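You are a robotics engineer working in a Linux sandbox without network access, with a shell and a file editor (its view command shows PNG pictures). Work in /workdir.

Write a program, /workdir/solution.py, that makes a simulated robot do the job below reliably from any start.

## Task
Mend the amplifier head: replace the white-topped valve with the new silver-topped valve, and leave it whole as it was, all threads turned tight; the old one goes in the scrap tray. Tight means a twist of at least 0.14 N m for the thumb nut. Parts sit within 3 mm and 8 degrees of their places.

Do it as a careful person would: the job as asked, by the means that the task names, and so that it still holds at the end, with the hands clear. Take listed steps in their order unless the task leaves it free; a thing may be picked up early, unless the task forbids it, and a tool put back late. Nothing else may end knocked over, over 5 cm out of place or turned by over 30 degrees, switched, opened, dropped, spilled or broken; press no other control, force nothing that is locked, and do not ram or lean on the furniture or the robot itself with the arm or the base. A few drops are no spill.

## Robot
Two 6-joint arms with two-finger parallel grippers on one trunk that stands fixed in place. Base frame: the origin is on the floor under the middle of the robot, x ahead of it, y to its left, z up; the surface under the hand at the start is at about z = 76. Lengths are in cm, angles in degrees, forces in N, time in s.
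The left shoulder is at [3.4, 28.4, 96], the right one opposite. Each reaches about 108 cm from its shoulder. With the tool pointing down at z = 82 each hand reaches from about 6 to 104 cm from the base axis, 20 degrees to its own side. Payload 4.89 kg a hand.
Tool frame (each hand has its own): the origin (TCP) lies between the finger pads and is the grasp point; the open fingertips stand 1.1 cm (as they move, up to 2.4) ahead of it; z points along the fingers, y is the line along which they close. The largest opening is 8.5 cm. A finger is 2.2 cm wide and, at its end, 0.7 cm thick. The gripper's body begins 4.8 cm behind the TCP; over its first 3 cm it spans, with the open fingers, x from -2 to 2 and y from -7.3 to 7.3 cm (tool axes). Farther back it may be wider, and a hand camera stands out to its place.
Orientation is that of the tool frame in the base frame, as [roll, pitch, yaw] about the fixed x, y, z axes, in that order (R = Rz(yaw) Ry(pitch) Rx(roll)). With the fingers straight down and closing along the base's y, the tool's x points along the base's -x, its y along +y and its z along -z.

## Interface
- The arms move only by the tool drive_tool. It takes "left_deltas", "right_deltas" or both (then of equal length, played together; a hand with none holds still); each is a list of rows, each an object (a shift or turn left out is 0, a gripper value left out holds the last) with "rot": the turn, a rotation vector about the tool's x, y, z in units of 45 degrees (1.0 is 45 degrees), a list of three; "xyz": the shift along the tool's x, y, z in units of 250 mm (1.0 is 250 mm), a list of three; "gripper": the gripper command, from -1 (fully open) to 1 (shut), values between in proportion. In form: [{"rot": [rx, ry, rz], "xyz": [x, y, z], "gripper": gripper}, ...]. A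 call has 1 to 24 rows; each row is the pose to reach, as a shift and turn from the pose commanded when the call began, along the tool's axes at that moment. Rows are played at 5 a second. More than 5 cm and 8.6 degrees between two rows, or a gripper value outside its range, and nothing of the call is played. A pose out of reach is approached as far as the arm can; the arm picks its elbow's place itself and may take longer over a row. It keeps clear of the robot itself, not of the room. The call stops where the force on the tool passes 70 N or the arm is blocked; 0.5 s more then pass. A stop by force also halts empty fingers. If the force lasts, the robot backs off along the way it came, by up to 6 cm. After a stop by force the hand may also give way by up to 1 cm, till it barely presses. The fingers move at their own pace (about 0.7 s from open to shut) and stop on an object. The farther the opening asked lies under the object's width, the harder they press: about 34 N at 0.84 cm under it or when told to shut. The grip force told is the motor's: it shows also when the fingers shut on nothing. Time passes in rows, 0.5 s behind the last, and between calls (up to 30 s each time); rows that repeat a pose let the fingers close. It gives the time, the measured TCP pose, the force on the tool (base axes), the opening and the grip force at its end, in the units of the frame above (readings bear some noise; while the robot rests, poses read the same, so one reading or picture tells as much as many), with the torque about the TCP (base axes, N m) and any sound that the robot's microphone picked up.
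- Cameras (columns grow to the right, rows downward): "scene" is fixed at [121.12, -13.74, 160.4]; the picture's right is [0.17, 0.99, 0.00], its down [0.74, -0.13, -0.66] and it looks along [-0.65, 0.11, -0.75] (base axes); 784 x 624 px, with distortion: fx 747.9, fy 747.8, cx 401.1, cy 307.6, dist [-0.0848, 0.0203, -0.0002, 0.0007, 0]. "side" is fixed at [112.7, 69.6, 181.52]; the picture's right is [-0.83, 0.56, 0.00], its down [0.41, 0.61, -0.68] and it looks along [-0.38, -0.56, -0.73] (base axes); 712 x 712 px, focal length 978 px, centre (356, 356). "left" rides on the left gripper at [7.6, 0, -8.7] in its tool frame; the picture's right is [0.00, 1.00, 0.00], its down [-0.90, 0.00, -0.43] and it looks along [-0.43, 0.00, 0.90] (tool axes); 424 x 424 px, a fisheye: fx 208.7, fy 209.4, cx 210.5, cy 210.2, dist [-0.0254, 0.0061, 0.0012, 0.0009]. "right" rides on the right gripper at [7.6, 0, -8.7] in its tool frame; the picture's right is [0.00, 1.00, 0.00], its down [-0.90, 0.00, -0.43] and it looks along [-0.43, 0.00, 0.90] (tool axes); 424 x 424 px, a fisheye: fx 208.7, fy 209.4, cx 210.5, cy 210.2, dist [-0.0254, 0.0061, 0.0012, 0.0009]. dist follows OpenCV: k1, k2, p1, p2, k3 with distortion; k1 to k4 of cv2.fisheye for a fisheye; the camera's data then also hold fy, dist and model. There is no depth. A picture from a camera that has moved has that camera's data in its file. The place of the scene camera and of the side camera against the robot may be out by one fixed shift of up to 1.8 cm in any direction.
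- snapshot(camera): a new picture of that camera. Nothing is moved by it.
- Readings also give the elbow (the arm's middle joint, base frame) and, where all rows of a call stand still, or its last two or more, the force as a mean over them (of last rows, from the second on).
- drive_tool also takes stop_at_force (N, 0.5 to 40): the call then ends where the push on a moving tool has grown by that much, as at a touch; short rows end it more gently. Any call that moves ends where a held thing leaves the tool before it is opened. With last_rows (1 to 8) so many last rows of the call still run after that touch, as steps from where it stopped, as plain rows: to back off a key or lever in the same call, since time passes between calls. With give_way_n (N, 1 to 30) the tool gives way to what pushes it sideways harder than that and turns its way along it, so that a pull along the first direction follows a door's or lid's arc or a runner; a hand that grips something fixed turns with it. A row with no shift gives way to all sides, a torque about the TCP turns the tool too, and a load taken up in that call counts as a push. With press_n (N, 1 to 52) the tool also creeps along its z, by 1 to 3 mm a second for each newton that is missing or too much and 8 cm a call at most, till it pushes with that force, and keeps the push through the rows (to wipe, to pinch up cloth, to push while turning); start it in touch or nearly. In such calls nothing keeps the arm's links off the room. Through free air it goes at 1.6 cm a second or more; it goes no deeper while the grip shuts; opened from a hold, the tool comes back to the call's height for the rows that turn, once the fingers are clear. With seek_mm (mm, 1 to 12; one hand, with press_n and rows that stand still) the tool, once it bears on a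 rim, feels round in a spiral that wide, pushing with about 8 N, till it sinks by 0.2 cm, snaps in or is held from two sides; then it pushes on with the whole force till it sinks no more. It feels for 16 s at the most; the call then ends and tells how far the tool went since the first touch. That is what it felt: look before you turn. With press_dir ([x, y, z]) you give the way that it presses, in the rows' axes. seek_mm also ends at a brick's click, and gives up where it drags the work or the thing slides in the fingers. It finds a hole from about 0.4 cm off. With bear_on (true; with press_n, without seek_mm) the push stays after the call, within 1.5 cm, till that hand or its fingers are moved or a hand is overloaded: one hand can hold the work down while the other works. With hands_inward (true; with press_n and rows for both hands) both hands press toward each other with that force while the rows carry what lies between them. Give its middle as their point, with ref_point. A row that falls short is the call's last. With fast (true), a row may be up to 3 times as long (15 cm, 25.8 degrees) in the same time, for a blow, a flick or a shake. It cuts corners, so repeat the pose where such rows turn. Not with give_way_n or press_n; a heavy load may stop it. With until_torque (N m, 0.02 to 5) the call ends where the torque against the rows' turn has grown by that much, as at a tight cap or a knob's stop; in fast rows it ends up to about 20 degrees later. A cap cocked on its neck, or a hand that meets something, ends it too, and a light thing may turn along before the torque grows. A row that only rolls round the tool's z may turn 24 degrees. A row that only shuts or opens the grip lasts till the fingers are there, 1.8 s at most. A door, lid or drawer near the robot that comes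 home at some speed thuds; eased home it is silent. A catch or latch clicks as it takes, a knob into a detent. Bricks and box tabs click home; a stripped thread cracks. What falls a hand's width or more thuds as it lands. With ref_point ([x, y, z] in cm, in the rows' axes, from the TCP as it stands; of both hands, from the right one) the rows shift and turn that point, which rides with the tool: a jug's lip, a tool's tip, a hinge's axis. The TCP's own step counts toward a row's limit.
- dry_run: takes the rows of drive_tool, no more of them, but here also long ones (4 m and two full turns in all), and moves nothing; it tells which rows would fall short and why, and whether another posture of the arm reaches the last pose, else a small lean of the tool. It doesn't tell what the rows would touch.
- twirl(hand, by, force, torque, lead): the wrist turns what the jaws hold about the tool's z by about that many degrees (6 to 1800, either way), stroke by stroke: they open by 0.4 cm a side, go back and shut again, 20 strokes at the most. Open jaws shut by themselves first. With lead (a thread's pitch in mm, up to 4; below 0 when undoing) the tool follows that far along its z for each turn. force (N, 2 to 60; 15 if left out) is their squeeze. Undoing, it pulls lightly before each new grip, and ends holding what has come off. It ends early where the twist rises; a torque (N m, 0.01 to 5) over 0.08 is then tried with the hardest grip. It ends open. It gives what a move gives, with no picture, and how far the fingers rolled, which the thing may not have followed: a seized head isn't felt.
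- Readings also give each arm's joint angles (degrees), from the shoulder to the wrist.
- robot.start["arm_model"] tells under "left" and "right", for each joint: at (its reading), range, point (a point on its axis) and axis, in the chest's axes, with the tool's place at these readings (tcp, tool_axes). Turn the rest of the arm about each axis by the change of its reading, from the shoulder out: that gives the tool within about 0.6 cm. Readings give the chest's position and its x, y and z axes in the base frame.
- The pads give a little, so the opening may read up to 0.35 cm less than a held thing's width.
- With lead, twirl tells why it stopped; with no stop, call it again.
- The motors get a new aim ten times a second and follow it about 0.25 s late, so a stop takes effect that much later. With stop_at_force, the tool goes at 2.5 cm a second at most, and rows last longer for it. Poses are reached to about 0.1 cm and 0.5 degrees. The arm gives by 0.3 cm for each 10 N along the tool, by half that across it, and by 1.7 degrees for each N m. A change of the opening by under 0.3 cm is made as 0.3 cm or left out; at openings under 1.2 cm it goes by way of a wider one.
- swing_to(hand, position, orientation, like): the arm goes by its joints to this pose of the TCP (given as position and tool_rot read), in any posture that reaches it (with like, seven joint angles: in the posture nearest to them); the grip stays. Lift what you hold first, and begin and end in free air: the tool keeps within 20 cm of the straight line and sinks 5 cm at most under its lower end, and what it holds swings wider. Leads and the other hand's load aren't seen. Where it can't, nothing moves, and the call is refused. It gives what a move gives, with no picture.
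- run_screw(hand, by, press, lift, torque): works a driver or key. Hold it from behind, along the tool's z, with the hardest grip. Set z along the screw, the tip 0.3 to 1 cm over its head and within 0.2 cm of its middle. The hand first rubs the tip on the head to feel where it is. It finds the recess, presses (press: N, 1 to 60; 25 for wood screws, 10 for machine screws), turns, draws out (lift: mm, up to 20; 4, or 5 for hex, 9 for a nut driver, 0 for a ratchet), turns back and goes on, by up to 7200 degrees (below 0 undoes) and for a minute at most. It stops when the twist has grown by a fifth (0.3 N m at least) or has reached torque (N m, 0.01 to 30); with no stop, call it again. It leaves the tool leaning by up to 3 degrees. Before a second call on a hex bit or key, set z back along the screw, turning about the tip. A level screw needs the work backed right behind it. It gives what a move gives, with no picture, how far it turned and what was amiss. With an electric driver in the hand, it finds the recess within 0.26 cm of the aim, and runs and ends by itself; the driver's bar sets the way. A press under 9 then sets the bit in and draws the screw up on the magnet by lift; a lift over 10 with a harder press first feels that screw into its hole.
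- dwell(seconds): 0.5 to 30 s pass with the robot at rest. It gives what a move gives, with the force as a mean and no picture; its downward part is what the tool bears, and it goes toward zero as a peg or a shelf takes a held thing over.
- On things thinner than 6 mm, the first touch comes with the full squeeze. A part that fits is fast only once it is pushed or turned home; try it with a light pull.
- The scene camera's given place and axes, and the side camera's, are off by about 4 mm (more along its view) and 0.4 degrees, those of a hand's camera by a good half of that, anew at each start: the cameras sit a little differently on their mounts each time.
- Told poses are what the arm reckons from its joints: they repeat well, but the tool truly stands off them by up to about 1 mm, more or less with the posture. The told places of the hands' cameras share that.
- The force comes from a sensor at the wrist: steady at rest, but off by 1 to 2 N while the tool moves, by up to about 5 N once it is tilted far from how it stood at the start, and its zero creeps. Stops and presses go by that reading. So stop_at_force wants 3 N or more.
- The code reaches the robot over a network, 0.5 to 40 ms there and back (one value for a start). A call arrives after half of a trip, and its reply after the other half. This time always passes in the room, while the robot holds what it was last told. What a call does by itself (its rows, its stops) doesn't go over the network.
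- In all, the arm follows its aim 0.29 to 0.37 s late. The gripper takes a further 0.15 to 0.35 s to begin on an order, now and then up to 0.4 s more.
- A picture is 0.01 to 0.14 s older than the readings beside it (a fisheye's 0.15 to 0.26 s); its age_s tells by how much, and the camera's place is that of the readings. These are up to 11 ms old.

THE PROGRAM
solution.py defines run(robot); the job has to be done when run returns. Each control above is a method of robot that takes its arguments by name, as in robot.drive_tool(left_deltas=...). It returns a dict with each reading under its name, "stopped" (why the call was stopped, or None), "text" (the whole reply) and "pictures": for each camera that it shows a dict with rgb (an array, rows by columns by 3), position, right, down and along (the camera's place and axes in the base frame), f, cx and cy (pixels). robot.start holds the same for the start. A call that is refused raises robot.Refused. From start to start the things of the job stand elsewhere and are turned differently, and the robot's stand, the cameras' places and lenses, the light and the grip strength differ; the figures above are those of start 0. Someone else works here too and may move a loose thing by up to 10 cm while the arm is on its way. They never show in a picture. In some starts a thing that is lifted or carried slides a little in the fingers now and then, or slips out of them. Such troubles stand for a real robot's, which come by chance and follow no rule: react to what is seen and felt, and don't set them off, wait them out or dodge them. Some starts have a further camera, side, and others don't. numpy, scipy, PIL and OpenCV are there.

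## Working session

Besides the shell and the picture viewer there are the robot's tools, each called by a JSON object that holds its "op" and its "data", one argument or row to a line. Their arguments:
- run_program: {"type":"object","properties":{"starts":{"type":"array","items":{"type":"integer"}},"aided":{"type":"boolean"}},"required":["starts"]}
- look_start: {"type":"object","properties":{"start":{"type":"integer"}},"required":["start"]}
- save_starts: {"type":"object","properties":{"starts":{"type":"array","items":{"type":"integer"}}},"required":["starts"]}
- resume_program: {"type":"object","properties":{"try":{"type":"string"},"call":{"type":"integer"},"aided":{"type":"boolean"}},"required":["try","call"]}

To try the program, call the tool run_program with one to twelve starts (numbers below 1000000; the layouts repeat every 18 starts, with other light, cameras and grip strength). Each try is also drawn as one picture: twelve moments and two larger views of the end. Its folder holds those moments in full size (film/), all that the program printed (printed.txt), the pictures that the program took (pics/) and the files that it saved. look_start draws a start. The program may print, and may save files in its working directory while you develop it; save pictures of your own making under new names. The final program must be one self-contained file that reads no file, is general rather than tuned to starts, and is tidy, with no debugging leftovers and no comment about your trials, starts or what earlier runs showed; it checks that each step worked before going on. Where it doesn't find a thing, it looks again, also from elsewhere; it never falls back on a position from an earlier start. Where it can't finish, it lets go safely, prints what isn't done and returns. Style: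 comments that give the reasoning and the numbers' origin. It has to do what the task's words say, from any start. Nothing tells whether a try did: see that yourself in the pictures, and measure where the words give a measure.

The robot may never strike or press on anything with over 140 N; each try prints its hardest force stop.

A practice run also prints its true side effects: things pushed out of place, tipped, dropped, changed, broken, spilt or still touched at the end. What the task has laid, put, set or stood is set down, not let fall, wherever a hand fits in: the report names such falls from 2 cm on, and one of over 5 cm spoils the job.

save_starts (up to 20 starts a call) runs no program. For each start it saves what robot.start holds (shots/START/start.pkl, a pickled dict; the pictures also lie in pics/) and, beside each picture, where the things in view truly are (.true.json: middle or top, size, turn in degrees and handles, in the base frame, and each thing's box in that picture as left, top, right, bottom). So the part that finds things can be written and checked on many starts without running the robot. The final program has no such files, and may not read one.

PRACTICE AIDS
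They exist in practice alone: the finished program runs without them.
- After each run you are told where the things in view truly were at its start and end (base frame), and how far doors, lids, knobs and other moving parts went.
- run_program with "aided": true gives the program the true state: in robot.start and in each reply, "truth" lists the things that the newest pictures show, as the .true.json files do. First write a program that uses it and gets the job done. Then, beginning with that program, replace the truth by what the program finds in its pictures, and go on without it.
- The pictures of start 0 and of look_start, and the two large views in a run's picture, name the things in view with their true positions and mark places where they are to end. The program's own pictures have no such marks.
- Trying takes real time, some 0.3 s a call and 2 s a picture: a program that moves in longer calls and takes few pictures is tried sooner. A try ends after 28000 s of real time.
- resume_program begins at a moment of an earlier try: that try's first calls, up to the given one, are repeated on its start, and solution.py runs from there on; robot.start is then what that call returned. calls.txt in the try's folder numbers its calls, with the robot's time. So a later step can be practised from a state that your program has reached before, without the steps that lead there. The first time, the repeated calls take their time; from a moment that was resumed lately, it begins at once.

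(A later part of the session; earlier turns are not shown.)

```bash
cd /workdir; for s in 177 181 185; do echo == $s; dev/lg 076_start$s 260 | head -120; done
```

```text
== 177
*0 [0] STEP find the amplifier
*22 [31] mount right [ 0.24  0.04 -0.14 -0.26  0.27 -0.24] [[ 73.55 -10.28  90.1 ]
*39 [63] mount left [-0.18 -0.04 -0.15 -0.05 -0.    0.1 ] [[ 73.38 -10.49  90.1 ]
*54 [97] edge 19.69
*54 [97] STEP find the new valve
*58 [105] find new valve ((LYING_VALVE [72.26  0.73 89.  ] 266.49 0.48) (LYING_VALVE [69.08 18.75 76.  ] 254.81 0.73) (STANDING_VALVE [69.22 18.18 76.  ] 0.00 0.72) (STANDING_VALVE [70.04 21.62 76.  ] 0.00 0.68))
*64 [115] confirm ((LYING_VALVE [68.9  18.43 76.  ] 77.14 0.76) (STANDING_VALVE [67.41 17.39 76.  ] 0.00 0.37))
*64 [115] STEP undo the left nut
*68 [124] nut felt 92.56
!73 [139] l [73.54  0.3  91.59] o=None w=3.27 gf=0.0 f=[0.3, 0.4, 0.4] m=-0.01 by=-120 fingers rolled=-120.00 strokes=2 
!104 [239] l [73.54  0.36 92.54] o=None w=2.08 gf=35.8 f=[0.6, -0.1, -0.8] m=-0.01 by=-900 fingers rolled=-360.00 strokes=3 it has come off its thread and is still held
*106 [240] carry left nut left [73.54  0.36 92.54] -> [74.78  5.16 88.7 ] 89.95 0.00 lowest max 91.64 7
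*111 [249] set down [-0.02  0.03 -0.02]
*114 [253] STEP undo the right nut
*120 [268] nut felt 92.49
!125 [283] r [ 73.42 -10.32  91.61] o=None w=3.27 gf=0.1 f=[0.2, -0.4, -0.6] m=0.01 by=-120 fingers rolled=-120.00 strokes=2 
!156 [371] r [ 73.47 -10.38  92.62] o=None w=2.05 gf=35.7 f=[0.0, -0.7, -1.1] m=-0.02 by=-900 fingers rolled=-180.00 strokes=2 it has come off its thread and is still held
*158 [372] carry right nut right [ 73.47 -10.38  92.62] -> [ 74.76 -15.14  87.7 ] 89.95 0.00 lowest max 91.64 12
*163 [381] set down [-0.    0.02  0.06]
*166 [386] STEP take the cage off
*177 [410] cage felt (91.33 91.40)
*186 [428] carry cage left [73.47 -4.99 88.5 ] -> [86.   4.5 83.5] -90.05 0.00 lowest max 92.70 12
*191 [441] set down [-0.08  0.02 -0.02]
*194 [446] STEP put the old valve in the scrap tray
*199 [456] white -1=161.97 1=9.11
*202 [461] find tray ((TRAY [ 73.48 -30.01  76.  ] 89.51 0.84))
*208 [470] confirm ((TRAY [ 73.47 -30.01  76.  ] 89.28 0.85))
*214 [482] carry old valve right [73.55 -7.74 87.27] -> [ 73.48 -33.02  79.28] -89.89 60.00 lowest max 83.70 42
!215 [484] r 4x [73.55 -7.74 88.77] 90 -24 err [-0.06 -0.01 -0.04] o=None w=2.84 gf=35.7 f=[-0.1, -0.5, -0.5] m=-0.04  heard=pop 
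*220 [496] tray from the hand [ 73.47 -30.01  76.  ] [ 73.59 -20.99  76.  ] 89.17 0.41
*220 [496] carry old valve right [ 73.48 -33.02  84.08] -> [ 73.6  -24.    79.28] -89.89 60.00 lowest max 88.20 8
*225 [504] set down [-0.07  0.02  7.6 ]
*225 [504] carry old valve right [ 73.53 -23.98  86.88] -> [83.   -8.16 83.07] 90.11 -24.00 lowest max 98.80 49
*231 [529] set down [ 0.03 -0.02  0.08]
*238 [539] again old valve the old valve is not in the tray
*242 [547] find old valve ((LYING_VALVE [74.16 -4.49 81.  ] 274.53 0.54) (LYING_VALVE [77.27  4.64 86.15] 121.63 0.52) (LYING_VALVE [ 95.   -24.06  76.  ] 274.47 0.52) (LYING_VALVE [ 89.21 -24.34  76.  ] 277.14 0.50) (STANDING_VALVE [83.25 -7.89 76.  ] 0.00 0.
*249 [563] confirm ((LYING_VALVE [81.44 -9.71 76.  ] 409.91 0.30) (STANDING_VALVE [83.23 -7.89 76.  ] 0.00 0.94))
*254 [574] take old valve [83.23 -7.89 76.  ] 90.00 -> [83.12 -7.91 76.  ] 90.00 0.85 right 90.00 -24
*258 [582] carry old valve right [83.12 -8.56 83.07] -> [ 73.45 -33.06  79.28] -90.00 60.00 lowest max 85.83 37
*264 [595] tray from the hand [ 73.45 -30.05  76.  ] [ 73.56 -21.12  76.  ] 89.28 0.42
*264 [595] carry old valve right [ 73.45 -33.06  84.08] -> [ 73.56 -24.13  79.28] -90.00 60.00 lowest max 87.70 8
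*269 [603] set down [ 0.06 -0.01  7.73]
*269 [603] carry old valve right [ 73.62 -24.14  87.01] -> [83.   -8.16 83.07] 90.00 -24.00 lowest max 98.93 49
*275 [628] set down [ 0.02 -0.03  0.02]
*282 [639] again old valve the old valve is not in the tray
*286 [646] find old valve ((LYING_VALVE [74.19 -4.47 81.  ] 272.95 0.53) (LYING_VALVE [77.23  4.58 86.15] 123.72 0.52) (LYING_VALVE [ 94.97 -24.03  76.  ] 274.45 0.51) (LYING_VALVE [ 89.18 -24.33  76.  ] 277.47 0.51) (STANDING_VALVE [83.24 -7.75 76.  ] 0.00 0.
*293 [663] confirm ((LYING_VALVE [82.27 -8.72 76.  ] 454.95 0.23) (STANDING_VALVE [83.22 -7.74 76.  ] 0.00 0.95))
*298 [674] take old valve [83.22 -7.74 76.  ] 90.00 -> [83.13 -7.74 76.  ] 90.00 0.87 right 90.00 -24
*302 [681] carry old valve right [83.13 -8.39 83.07] -> [ 73.46 -33.03  79.28] -90.00 60.00 lowest max 85.83 37
*308 [694] tray from the hand [ 73.46 -30.03  76.  ] [ 73.54 -21.15  76.  ] 89.97 0.42
*308 [694] carry old valve right [ 73.46 -33.03  84.08] -> [ 73.54 -24.15  79.28] -90.00 60.00 lowest max 87.70 8
*313 [703] set down [ 0.06 -0.13  7.61]
*313 [703] carry old valve right [ 73.6  -24.28  86.89] -> [83.   -8.16 83.07] 90.00 -24.00 lowest max 98.81 49
*319 [728] set down [-0.07  0.03  0.06]
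*326 [738] again old valve the old valve is not in the tray
*330 [745] find old valve ((LYING_VALVE [74.16 -4.47 81.  ] 273.36 0.54) (LYING_VALVE [76.83  4.41 86.15] 136.13 0.52) (LYING_VALVE [ 94.98 -24.01  76.  ] 273.55 0.51) (LYING_VALVE [ 89.19 -24.29  76.  ] 277.85 0.49) (STANDING_VALVE [83.17 -7.76 76.  ] 0.00 0.
*337 [761] confirm ((LYING_VALVE [81.43 -9.64 76.  ] 412.59 0.31) (STANDING_VALVE [83.15 -7.78 76.  ] 0.00 0.95))
*342 [772] take old valve [83.15 -7.78 76.  ] 90.00 -> [83.1  -7.76 76.  ] 90.00 0.86 right 90.00 -24
*346 [781] carry old valve right [83.1  -8.42 83.07] -> [ 73.41 -33.01  79.28] -90.00 60.00 lowest max 85.83 37
*352 [794] tray from the hand [ 73.41 -30.    76.  ] [ 73.64 -21.14  76.  ] 89.23 0.42
*352 [794] carry old valve right [ 73.41 -33.01  84.08] -> [ 73.64 -24.15  79.28] -90.00 60.00 lowest max 87.70 8
*357 [802] set down [ 0.04 -0.09  7.59]
*357 [802] carry old valve right [ 73.68 -24.24  86.87] -> [83.   -8.16 83.07] 90.00 -24.00 lowest max 98.79 49
*363 [827] set down [-0.03  0.06 -0.01]
*370 [837] again old valve the old valve is not in the tray
*374 [845] find old valve ((LYING_VALVE [73.94 -4.5  81.  ] 277.89 0.53) (LYING_VALVE [ 75.55 -14.06  85.15] 186.70 0.45) (LYING_VALVE [77.12  4.62 86.15] 126.35 0.52) (LYING_VALVE [ 95.01 -24.02  76.  ] 274.09 0.51) (LYING_VALVE [ 89.22 -24.31  76.  ] 277.83 
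*381 [860] confirm ((LYING_VALVE [81.37 -9.66 76.  ] 410.39 0.30) (STANDING_VALVE [83.15 -7.78 76.  ] 0.00 0.95))
*386 [872] take old valve [83.15 -7.78 76.  ] 90.00 -> [83.08 -7.78 76.  ] 90.00 0.87 right 90.00 -24
*390 [880] carry old valve right [83.08 -8.43 83.07] -> [ 73.42 -32.96  79.28] -90.00 60.00 lowest max 85.83 37
*396 [893] tray from the hand [ 73.42 -29.96  76.  ] [ 73.61 -20.9   76.  ] 88.86 0.41
*396 [893] carry old valve right [ 73.42 -32.96  84.08] -> [ 73.61 -23.91  79.28] -90.00 60.00 lowest max 88.20 8
*401 [901] set down [ 0.02 -0.01  7.73]
*401 [901] carry old valve right [ 73.63 -23.92  87.01] -> [83.   -8.16 83.07] 90.00 -24.00 lowest max 98.93 49
*407 [926] set down [-0.07  0.06  0.01]
*414 [937] again old valve the old valve is not in the tray
*418 [944] find old valve ((LYING_VALVE [74.14 -4.48 81.  ] 273.17 0.53) (LYING_VALVE [ 75.5  -14.03  85.15] 185.38 0.46) (LYING_VALVE [77.22  4.6  86.15] 124.36 0.52) (LYING_VALVE [ 95.   -24.04  76.  ] 274.56 0.52) (LYING_VALVE [ 89.21 -24.34  76.  ] 277.57 
*425 [960] confirm ((LYING_VALVE [80.85 -9.23 76.  ] 394.78 0.31) (STANDING_VALVE [83.08 -7.72 76.  ] 0.00 0.95))
*430 [971] take old valve [83.08 -7.72 76.  ] 90.00 -> [82.99 -7.7  76.  ] 90.00 0.87 right 90.00 -24
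*434 [980] carry old valve right [82.99 -8.35 83.07] -> [ 73.45 -33.08  79.28] -90.00 60.00 lowest max 85.83 37
*440 [992] tray from the hand [ 73.45 -30.07  76.  ] [ 73.54 -20.97  76.  ] 89.98 0.40
*440 [992] carry old valve right [ 73.45 -33.08  84.08] -> [ 73.54 -23.97  79.28] -90.00 60.00 lowest max 88.20 8
*445 [1001] set down [-0.04  0.07  7.65]
*445 [1001] carry old valve right [ 73.5  -23.9   86.93] -> [83.   -8.16 83.07] 90.00 -24.00 lowest max 98.85 49
*451 [1026] set down [ 0.   -0.04 -0.01]
*458 [1036] again old valve the old valve is not in the tray
*462 [1044] find old valve ((LYING_VALVE [74.1  -4.48 81.  ] 275.05 0.55) (LYING_VALVE [77.32  4.6  86.15] 120.27 0.51) (LYING_VALVE [ 94.97 -24.04  76.  ] 274.11 0.52) (LYING_VALVE [ 89.19 -24.31  76.  ] 277.75 0.49) (STANDING_VALVE [83.16 -7.83 76.  ] 0.00 0
*469 [1060] confirm ((LYING_VALVE [82.25 -8.73 76.  ] 457.28 0.23) (STANDING_VALVE [83.14 -7.83 76.  ] 0.00 0.95))
*474 [1071] take old valve [83.14 -7.83 76.  ] 90.00 -> [83.06 -7.84 76.  ] 90.00 0.88 right 90.00 -24
*478 [1079] carry old valve right [83.06 -8.49 83.07] -> [ 73.47 -33.06  79.28] -90.00 60.00 lowest max 85.83 37
*484 [1092] tray from the hand [ 73.47 -30.06  76.  ] [ 73.55 -21.08  76.  ] 89.99 0.41
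*484 [1092] carry old valve right [ 73.47 -33.06  84.08] -> [ 73.55 -24.08  79.28] -90.00 60.00 lowest max 87.70 8
*489 [1100] set down [0.04 0.04 7.58]
*489 [1100] carry old valve right [ 73.59 -24.04  86.86] -> [83.   -8.16 83.07] 90.00 -24.00 lowest max 98.78 49
*495 [1126] set down [ 0.04 -0.06  0.07]
*502 [1136] again old valve the old valve is not in the tray
*506 [1144] find old valve ((LYING_VALVE [74.07 -4.48 81.  ] 275.06 0.54) (LYING_VALVE [77.14  4.67 86.15] 124.53 0.52) (LYING_VALVE [ 94.96 -24.06  76.  ] 274.71 0.51) (LYING_VALVE [ 89.21 -24.31  76.  ] 277.16 0.50) (STANDING_VALVE [83.22 -7.96 76.  ] 0.00 0
*513 [1160] confirm ((LYING_VALVE [82.26 -8.9  76.  ] 454.39 0.23) (STANDING_VALVE [83.21 -7.97 76.  ] 0.00 0.95))
*518 [1171] take old valve [83.21 -7.97 76.  ] 90.00 -> [83.13 -7.92 76.  ] 90.00 0.84 right 90.00 -24
*522 [1179] carry old valve right [83.13 -8.58 83.07] -> [ 73.45 -33.05  79.28] -90.00 60.00 lowest max 85.83 37
*528 [1192] tray from the hand [ 73.45 -30.05  76.  ] [ 73.57 -20.99  76.  ] 89.15 0.42
*528 [1192] carry old valve right [ 73.45 -33.05  84.08] -> [ 73.57 -24.    79.28] -90.00 60.00 lowest max 88.20 8
*533 [1200] set down [0.   0.05 7.37]
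*533 [1200] carry old valve right [ 73.57 -23.95  86.65] -> [83.   -8.16 83.07] 90.00 -24.00 lowest max 96.34 30
*539 [1222] set down [-0.01 -0.   -0.  ]
*546 [1232] again old valve the old valve is not in the tray
*550 [1239] find old valve ((LYING_VALVE [74.14 -4.49 81.  ] 274.16 0.53) (LYING_VALVE [77.31  4.61 86.15] 121.29 0.52) (LYING_VALVE [ 95.02 -24.03  76.  ] 273.40 0.51) (LYING_VALVE [ 89.22 -24.32  76.  ] 277.59 0.50) (STANDING_VALVE [83.19 -8.08 76.  ] 0.00 0
*557 [1256] confirm ((LYING_VALVE [82.18 -8.94 76.  ] 453.85 0.23) (STANDING_VALVE [83.15 -8.1  76.  ] 0.00 0.94))
*562 [1267] take old valve [83.15 -8.1  76.  ] 90.00 -> [83.08 -8.07 76.  ] 90.00 0.84 right 90.00 -24
*566 [1275] carry old valve right [83.08 -8.73 83.07] -> [ 73.41 -32.99  79.28] -90.00 60.00 lowest max 85.83 37
*572 [1288] tray from the hand [ 73.41 -29.99  76.  ] [ 73.62 -21.09  76.  ] 89.35 0.41
*572 [1288] carry old valve right [ 73.41 -32.99  84.08] -> [ 73.62 -24.1   79.28] -90.00 60.00 lowest max 87.70 8
*577 [1296] set down [0.06 0.01 7.77]
*577 [1296] carry old valve right [ 73.68 -24.09  87.05] -> [83.   -8.16 83.07] 90.00 -24.00 lowest max 98.97 49
*583 [1321] set down [-0.01 -0.04 -0.  ]
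*590 [1331] again old valve the old valve is not in the tray
*594 [1339] find old valve ((LYING_VALVE [74.01 -4.49 81.  ] 276.29 0.52) (LYING_VALVE [ 75.59 -14.11  85.15] 187.91 0.45) (LYING_VALVE [77.29  4.6  86.15] 119.92 0.51) (LYING_VALVE [ 94.98 -24.04  76.  ] 274.08 0.51) (LYING_VALVE [ 89.18 -24.33  76.  ] 277.76
*601 [1355] confirm ((LYING_VALVE [82.22 -8.7  76.  ] 455.04 0.22) (STANDING_VALVE [83.13 -7.76 76.  ] 0.00 0.95))
*606 [1367] take old valve [83.13 -7.76 76.  ] 90.00 -> [83.08 -7.75 76.  ] 90.00 0.86 right 90.00 -24
*610 [1375] carry old valve right [83.08 -8.4  83.07] -> [ 73.45 -33.07  79.28] -90.00 60.00 lowest max 85.83 37
*616 [1388] tray from the hand [ 73.45 -30.07  76.  ] [ 73.52 -21.18  76.  ] 90.08 0.42
== 181
*0 [0] STEP find the amplifier
*25 [36] mount right [ 0.12  0.01 -0.21 -0.17 -0.   -0.14] [[83.39 -0.37 90.09]
*42 [67] mount left [ 0.2   0.01 -0.04 -0.27 -0.05  0.24] [[83.61 -0.4  90.1 ]
*57 [101] edge 19.71
*57 [101] STEP find the new valve
*61 [109] find new valve ((LYING_VALVE [83.08 17.45 86.15] 254.91 0.50) (LYING_VALVE [84.82 10.57 89.  ] 277.74 0.50) (LYING_VALVE [70.45 25.12 76.  ] 276.89 0.68) (STANDING_VALVE [72.88 25.03 76.  ] 0.00 0.73) (STANDING_VALVE [72.28 28.51 76.  ] 0.00 0.71))
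*67 [119] confirm ((LYING_VALVE [70.39 24.37 76.  ] 102.03 0.71) (STANDING_VALVE [69.53 22.75 76.  ] 0.00 0.38))
*67 [119] STEP undo the left nut
*71 [128] nut felt 92.43
!76 [143] l [83.45 10.44 91.6 ] o=None w=3.27 gf=0.1 f=[0.4, 0.1, -0.4] m=-0.01 by=-120 fingers rolled=-120.00 strokes=2 
!107 [228] l [83.53 10.3  92.61] o=None w=2.05 gf=38.7 f=[1.1, 0.3, -0.7] m=-0.01 by=-900 fingers rolled=-180.00 strokes=2 it has come off its thread and is still held
*109 [229] carry left nut left [83.53 10.3  92.61] -> [84.79 15.16 88.7 ] 90.06 0.00 lowest max 91.64 8
*114 [238] set down [-0.03 -0.    0.02]
*117 [242] STEP undo the right nut
*123 [257] nut felt 92.58
!128 [272] r [83.58 -0.52 91.55] o=None w=3.27 gf=0.0 f=[-0.2, -0.5, 0.5] m=0.06 by=-120 fingers rolled=-120.00 strokes=2 
!159 [374] r [83.45 -0.43 92.61] o=None w=2.15 gf=39.0 f=[0.0, -0.2, -0.2] m=0.02 by=-900 fingers rolled=-360.00 strokes=3 it has come off its thread and is still held
*161 [375] carry right nut right [83.45 -0.43 92.61] -> [84.81 -5.14 87.7 ] 90.06 0.00 lowest max 91.64 13
!162 [376] r 4x [83.45 -0.43 94.11] 169 0 err [-0.02  0.02 -0.08] o=None w=0.0 gf=27.9 f=[-0.3, 0.3, 0.0] m=0.02  stopped in row 4 (right hand)=the held thing left the tool; the commanded pose is now the measured one stopped in row 4 (right hand): the held thi
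*162 [376] LOST right [83.43 -0.41 94.03] 0.00
*162 [376] again right nut
*170 [389] find right nut ((NUT [83.69 -0.36 89.  ] 0.00 0.89) (NUT_ON_RIM [83.53 -0.4  89.  ] 8.00 0.92))
*177 [407] confirm ((NUT [83.4  -0.17 89.  ] 0.00 0.92) (NUT_ON_RIM [83.34 -0.01 89.  ] 102.28 0.85))
*181 [418] nut on stud 0.60
*188 [428] carry right nut right [83.39 -0.37 92.15] -> [84.81 -5.14 87.7 ] -89.94 0.00 lowest max 91.64 14
*193 [437] set down [ 0.1  -0.    0.15]
*196 [441] STEP take the cage off
*208 [470] cage felt (91.41 91.25)
*217 [487] carry cage left [83.5   5.01 88.5 ] -> [92.  24.  83.5] -59.94 0.00 lowest max 92.70 16
!220 [493] l 15x [92.  24.  92.7] -60 0 err [-4.08 -9.15  6.33] o=None w=0.0 gf=31.0 f=[0.4, -0.1, 0.3] m=0.01  stopped in row 8 (left hand)=the held thing left the tool; the commanded pose is now the measured one stopped in row 8 (left hand): the held thing l
*220 [493] LOST left [87.92 14.85 99.03] 0.00
*220 [493] again cage it has slipped out of the fingers
*227 [503] find cage ()
*230 [516] find cage ()
*233 [531] find cage ((CAGE_ON_SIDE [121.74  21.02  76.  ] 254.92 0.55))
*241 [562] confirm ((CAGE [115.96  21.6   76.  ] 83.07 0.19) (CAGE_ON_SIDE [121.81  20.95  76.  ] 254.75 0.38) (CAGE_ON_END [116.96  24.97  76.  ] 6.82 0.12) (CAGE_ON_BACK [120.57  21.33  76.  ] 73.67 0.16))
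*241 [562] Traceback (most recent call last):
*243 [570] END real 587.57
== 185
*0 [0] STEP find the amplifier
*22 [30] mount right [ 0.22  0.02  0.14 -0.18  0.11 -0.22] [[73.57 -5.57 90.11]
*39 [61] mount left [ 0.16 -0.12 -0.06 -0.26 -0.29  0.21] [[73.42 -5.28 90.1 ]
*54 [95] edge 19.68
*54 [95] STEP find the new valve
*58 [103] find new valve ((LYING_VALVE [72.25  5.56 89.  ] 266.08 0.52) (LYING_VALVE [73.97 32.44 76.  ] 40.91 0.79) (STANDING_VALVE [72.67 31.38 76.  ] 0.00 0.69))
*64 [114] confirm ((LYING_VALVE [73.95 32.54 76.  ] 41.60 0.78) (STANDING_VALVE [71.94 32.43 76.  ] 0.00 0.39))
*64 [114] STEP undo the left nut
*68 [123] nut felt 92.53
!73 [139] l [73.52  5.39 91.58] o=None w=3.28 gf=0.0 f=[0.0, 0.2, 0.2] m=0.0 by=-120 fingers rolled=-120.00 strokes=2 
!104 [240] l [73.48  5.38 92.71] o=None w=2.16 gf=36.1 f=[0.0, 0.5, -1.2] m=0.01 by=-900 fingers rolled=-360.00 strokes=3 it has come off its thread and is still held
*106 [242] carry left nut left [73.48  5.38 92.71] -> [74.81 10.12 88.7 ] 89.94 0.00 lowest max 91.64 7
*111 [250] set down [-0.02  0.02  0.11]
*114 [254] STEP undo the right nut
*120 [270] nut felt 92.48
!125 [286] r [73.47 -5.41 91.61] o=None w=3.28 gf=0.1 f=[0.0, -0.3, 1.0] m=0.01 by=-120 fingers rolled=-120.00 strokes=2 
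!156 [389] r [73.54 -5.47 92.61] o=None w=2.16 gf=35.4 f=[0.6, 0.1, -0.1] m=0.0 by=-900 fingers rolled=-360.00 strokes=3 it has come off its thread and is still held
*158 [390] carry right nut right [73.54 -5.47 92.61] -> [ 74.79 -10.18  87.7 ] 89.94 0.00 lowest max 91.64 13
*163 [399] set down [ 0.02 -0.01  0.06]
*166 [404] STEP take the cage off
*177 [427] cage felt (91.32 91.36)
*186 [445] carry cage right [73.5  -0.03 88.5 ] -> [ 84.5 -13.5  83.5] 59.94 0.00 lowest max 92.70 14
!188 [449] r 6x [ 73.5   -0.03 100.2 ] 90 0 err [-0.01 -0.03 -0.1 ] o=None w=4.4 gf=1.3 f=[0.5, -0.1, -0.4] m=-0.03  stopped in row 6 (right hand)=the held thing left the tool; the commanded pose is now the measured one stopped in row 6 (right hand): the held 
*188 [449] LOST right [ 73.49  -0.06 100.1 ] 4.40
*188 [449] again cage it has slipped out of the fingers
*195 [459] find cage ((CAGE [71.5  -0.66 81.  ] 90.37 0.88) (CAGE_ON_SIDE [73.28 -0.31 81.  ] 269.61 0.32) (CAGE_ON_BACK [72.  -0.9 81. ] 90.18 0.45) (CAGE_ON_BACK [72.   -0.91 81.  ] 90.12 0.45))
*201 [477] confirm ((CAGE [71.51 -0.79 81.  ] 90.31 0.89) (CAGE_ON_SIDE [73.42 -0.62 81.  ] 270.18 0.33) (CAGE_ON_END [71.95 -2.26 81.  ] 272.06 0.26) (CAGE_ON_BACK [71.88 -0.75 81.  ] 90.26 0.51))
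*205 [482] take cage [71.51 -0.79 81.  ] 90.31 -> [71.37 -0.7  81.  ] 89.81 0.71 right 90.31 0
!209 [490] r 2x [71.37 -0.7  88.5 ] 90 0 err [ 0.23 -0.03  0.2 ] o=0.0 w=5.96 gf=34.9 f=[5.4, -1.1, 4.8] m=-0.06  heard=pop, pop 
*209 [490] carry cage right [71.37 -0.7  88.5 ] -> [ 84.5 -13.5  83.5] 60.31 0.00 lowest max 92.70 14
*214 [505] set down [ 0.04  0.   -0.46]
*217 [509] STEP put the old valve in the scrap tray
*221 [514] white -1=26.44 1=8.43
*224 [518] find tray ((TRAY [ 66.47 -24.74  76.  ] 65.25 0.82))
*230 [527] confirm ((TRAY [ 66.44 -24.72  76.  ] 65.15 0.79))
*239 [543] again old valve the fingers closed to 0.0 cm, not on the thing
*243 [548] find old valve ((LYING_VALVE [73.71  0.17 81.  ] 273.50 0.62) (LYING_VALVE [57.2 -7.9 76. ] 24.77 0.68) (LYING_VALVE [ 89.26 -19.65  76.  ] 275.34 0.59) (LYING_VALVE [ 95.01 -19.36  76.  ] 272.32 0.49) (STANDING_VALVE [63.1  -6.41 76.  ] 0.00 0.72))
*252 [573] confirm ((LYING_VALVE [73.64  0.31 81.  ] 271.27 0.00) (STANDING_VALVE [74.71  0.11 81.  ] 0.00 0.00))
*259 [588] confirm ((LYING_VALVE [57.18 -8.03 76.  ] 26.65 0.65) (STANDING_VALVE [58.01 -6.36 76.  ] 0.00 0.00))
*263 [592] take old valve [57.18 -8.03 76.  ] 26.65 -> [57.24 -7.96 76.  ] 26.38 0.69 right 26.65 -24
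*267 [600] carry old valve right [57.73 -7.72 79.02] -> [ 67.   -24.41  79.42] 26.65 -24.00 lowest max 83.70 14
*272 [607] tray from the hand [ 66.44 -24.72  76.  ] [ 66.44 -24.7   76.  ] 65.45 0.62
*274 [613] set down [-0.07 -0.04 -0.01]
*281 [622] STEP push the new valve home
*286 [631] take new valve [73.95 32.54 76.  ] 41.60 -> [73.84 32.56 76.  ] 41.67 0.76 left 41.60 45.00
*290 [639] carry new valve left [75.59 34.11 78.69] -> [70.18 36.78 82.34] 41.60 -45.00 lowest max 81.73 14
*295 [652] set down [ 0.09  0.07 -0.  ]
*302 [663] find new valve ((STANDING_VALVE [71.05 37.58 76.  ] 0.00 0.86))
*308 [673] confirm ((LYING_VALVE [72.39 36.55 76.  ] 365.24 0.28) (STANDING_VALVE [71.08 37.62 76.  ] 0.00 0.87))
*312 [678] take new valve [71.08 37.62 76.  ] 0.00 -> [71.21 37.67 76.  ] 0.00 0.82 left 0.00 0
*316 [685] carry new valve left [71.21 37.67 83.21] -> [73.44 -2.08 87.41] 89.71 0.00 lowest max 83.70 42
*322 [704] valve touch [ 0.01 -0.02  0.17]
*322 [704] valve seek [ 0.01 -0.02  0.17]
!323 [707] l 10x [73.45 -2.1  87.58] 90 0 err [ 0.06  0.03 -0.16] o=None w=2.76 gf=35.7 f=[-3.2, 3.5, 28.2] m=0.05 press_n=29.00 heard=snap 
*323 [707] valve pushed [0.07 0.01 0.01] snap
*327 [712] STEP put the cage on
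*332 [727] valve pressed new valve [-0.05  0.09  0.  ] pop, pop
!337 [737] r 10x [73.51  2.03 90.68] 0 -0 err [ 0.01  0.02 -0.14] o=None w=0.0 gf=25.7 f=[-3.4, -2.7, 29.3] m=-0.01 press_n=29.00 heard=snap 
*337 [737] valve pressed kept valve [-0.03  0.02 -0.01] pop, pop                                                             snap
*343 [743] take cage [ 84.5 -13.5  76. ] 60.31 -> [ 84.68 -13.6   76.  ] 60.17 0.87 right 60.31 0
*347 [752] carry cage right [ 84.68 -13.6   83.5 ] -> [73.56 -0.17 88.5 ] 90.16 0.00 lowest max 92.70 14
!349 [754] r 4x [ 84.68 -13.6   91.7 ] 60 0 err [-0.01  0.   -0.04] o=None w=4.52 gf=0.1 f=[1.4, -0.1, 0.3] m=0.0  stopped in row 4 (right hand)=the held thing left the tool; the commanded pose is now the measured one stopped in row 4 (right hand): the held th
*349 [754] LOST right [ 84.67 -13.6   91.66] 4.52
*349 [754] again cage it has slipped out of the fingers
*356 [766] find cage ((CAGE [ 80.88 -11.2   76.  ] 67.50 0.55) (CAGE [ 80.89 -11.18  76.  ] 67.38 0.55))
*363 [789] confirm ((CAGE [ 81.   -11.26  76.  ] 72.66 0.57) (CAGE_ON_SIDE [ 83.23 -12.35  76.  ] 247.69 0.20) (CAGE_ON_END [ 80.97 -11.19  76.  ] 245.85 0.25) (CAGE_ON_BACK [ 81.12 -11.43  76.  ] 67.54 0.27))
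*363 [789] nudge cage [ 78.87 -20.76  81.81] [82.65 -8.66 81.81]
*371 [811] find cage ((CAGE [ 80.91 -11.04  76.  ] 67.56 0.59))
*378 [836] confirm ((CAGE [ 80.93 -11.02  76.  ] 67.69 0.57) (CAGE_ON_SIDE [ 83.28 -12.2   76.  ] 247.52 0.20) (CAGE_ON_END [ 81.   -10.81  76.  ] 246.44 0.25) (CAGE_ON_BACK [ 81.   -11.24  76.  ] 67.49 0.28))
*378 [836] nudge cage [77.18 -2.06 83.95] [ 82.09 -13.79  83.95]
*387 [863] find cage ((CAGE_ON_SIDE [ 85.22 -16.36  76.  ] 56.69 0.38) (CAGE_ON_END [ 86.27 -14.99  76.  ] 232.29 0.37))
*394 [887] confirm ((CAGE [ 88.75 -17.09  76.  ] 141.05 0.29) (CAGE_ON_SIDE [ 85.24 -16.41  76.  ] 236.35 0.54) (CAGE_ON_END [ 86.13 -20.48  76.  ] 60.72 0.15) (CAGE_ON_BACK [ 90.26 -17.81  76.  ] 145.18 0.14))
*398 [893] take cage [ 85.24 -16.41  76.  ] 236.35 -> [ 85.11 -16.47  76.  ] 236.35 0.68 right -123.65 45.00
*402 [901] carry cage right [ 84.92 -16.77  81.16] -> [ 86.45 -11.39  83.06] -63.65 -45.00 lowest max 81.87 17
*407 [914] set down [0.07 0.06 0.12]
*415 [928] find cage ()
*418 [939] find cage ()
*421 [956] find cage ()
*424 [968] find cage ()
*427 [983] find cage ()
*430 [997] find cage ()
*433 [1012] find cage ()
*437 [1028] find cage ()
*440 [1040] find cage ()
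*443 [1049] find cage ()
*447 [1062] find cage ((CAGE [ 85.44 -14.3   76.  ] 21.25 0.35) (CAGE_ON_SIDE [85.99 -9.93 76.  ] 295.29 0.23) (CAGE_ON_END [ 87.7  -13.45  76.  ] 205.58 0.32) (CAGE_ON_BACK [ 85.04 -14.37  76.  ] 23.09 0.25))
*454 [1085] confirm ((CAGE [ 86.2  -14.33  76.  ] 25.34 0.36) (CAGE_ON_SIDE [ 89.91 -16.36  76.  ] 303.22 0.18) (CAGE_ON_END [ 87.67 -13.54  76.  ] 206.20 0.60) (CAGE_ON_BACK [ 84.94 -14.56  76.  ] 25.18 0.24))
*459 [1094] take cage [ 87.67 -13.54  76.  ] 206.20 -> [ 87.69 -13.56  76.  ] 206.70 0.64 right 26.20 0
*463 [1102] carry cage right [ 85.19 -14.82  87.2 ] -> [ 84.44 -14.33  87.2 ] 56.20 0.00 lowest max 81.20 6
*468 [1113] set down [-0.   -0.03  0.03]
*477 [1127] take cage [ 86. -12.  76.] 236.20 -> [ 85.92 -12.29  76.  ] 235.97 0.64 right -123.80 45.00
*481 [1136] carry cage right [ 83.88 -15.31  86.85] -> [ 82.19 -16.95  83.65] 56.20 -45.00 lowest max 81.78 30
*487 [1152] set down [-0.02  0.03  0.3 ]
*494 [1162] find cage ((CAGE [ 84.58 -13.41  76.  ] 55.42 0.74) (CAGE [ 84.58 -13.42  76.  ] 55.43 0.65) (CAGE_ON_SIDE [ 83.66 -12.94  76.  ] 55.02 0.28))
*501 [1186] confirm ((CAGE [ 84.67 -13.51  76.  ] 56.56 0.73) (CAGE_ON_SIDE [ 83.46 -13.08  76.  ] 57.41 0.21) (CAGE_ON_END [ 85.87 -11.26  76.  ] 237.95 0.23) (CAGE_ON_BACK [ 84.59 -13.47  76.  ] 56.45 0.30))
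*506 [1196] take cage [ 84.67 -13.51  76.  ] 416.56 -> [ 84.61 -13.52  76.  ] 416.39 0.89 right 56.56 0
*510 [1204] carry cage right [ 84.61 -13.52  83.5 ] -> [73.56 -0.17 88.5 ] 90.16 0.00 lowest max 92.70 14
*515 [1218] cage touch [0.   0.02 1.32]
*516 [1220] cage seek [0.   0.04 0.45]
*524 [1232] cage end right 0.28
*525 [1238] rubbed -0.02
*531 [1253] cage end left -0.02
*537 [1268] cage end right -0.02
*543 [1283] cage end left -0.02
*543 [1283] STEP tighten the left nut
*549 [1292] take left nut [74.81 10.12 86.15] 273.74 -> [74.76 10.23 86.15] 273.74 0.91 left -86.26 0
*553 [1299] carry left nut left [74.76 10.23 88.7 ] -> [73.47  5.51 92.75] -90.00 0.00 lowest max 91.64 6
*557 [1307] nut touch [ 0.04 -0.09 -0.61]
*557 [1307] nut seek [ 0.04 -0.09 -0.61]
!561 [1339] l [73.42  5.38 92.14] o=None w=3.28 gf=0.1 f=[-0.4, -0.2, 0.3] m=0.0 torque=0.22 by=280 fingers rolled=280.00 strokes=3 
!587 [1442] l [73.51  5.4  91.52] o=None w=3.23 gf=0.1 f=[-0.2, -0.3, -0.1] m=0.0 torque=0.22 by=900 fingers rolled=405.00 strokes=5 the twist at the wrist rose to the torque asked for
!588 [1454] l [73.5   5.4  91.52] o=None w=3.16 gf=0.0 f=[-0.7, -0.2, 0.1] m=0.01 torque=0.22 by=900 fingers rolled=0.00 strokes=2 the twist at the wrist rose to the torque asked for
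*595 [1466] nut done True -0.02
*596 [1466] STEP tighten the right nut
*602 [1476] take right nut [ 74.79 -10.18  85.15] 101.74 -> [ 74.91 -10.28  85.15] 101.74 0.83 right 101.74 0
*606 [1484] carry right nut right [ 74.91 -10.28  87.7 ] -> [73.57 -5.57 92.75] 90.00 0.00 lowest max 91.64 6
!609 [1488] r 5x [73.57 -5.57 94.19] 90 0 err [ 0.03 -0.   -0.01] o=None w=0.0 gf=28.7 f=[1.3, 0.2, 0.7] m=-0.01  stopped in row 5 (right hand)=the held thing left the tool; the commanded pose is now the measured one stopped in row 5 (right hand): the held thi
*609 [1488] LOST right [73.6  -5.57 94.18] 0.00
*609 [1488] again right nut it has slipped out of the fingers
*616 [1499] find right nut ((NUT [ 94.36 -16.83  76.  ] 0.00 0.61) (NUT_ON_RIM [99.59 -7.16 76.  ] 90.71 0.70) (NUT_ON_RIM [ 94.93 -16.54  76.  ] -8.00 0.63) (NUT_ON_RIM [ 94.77 -24.46  76.  ] 169.07 0.61))
```

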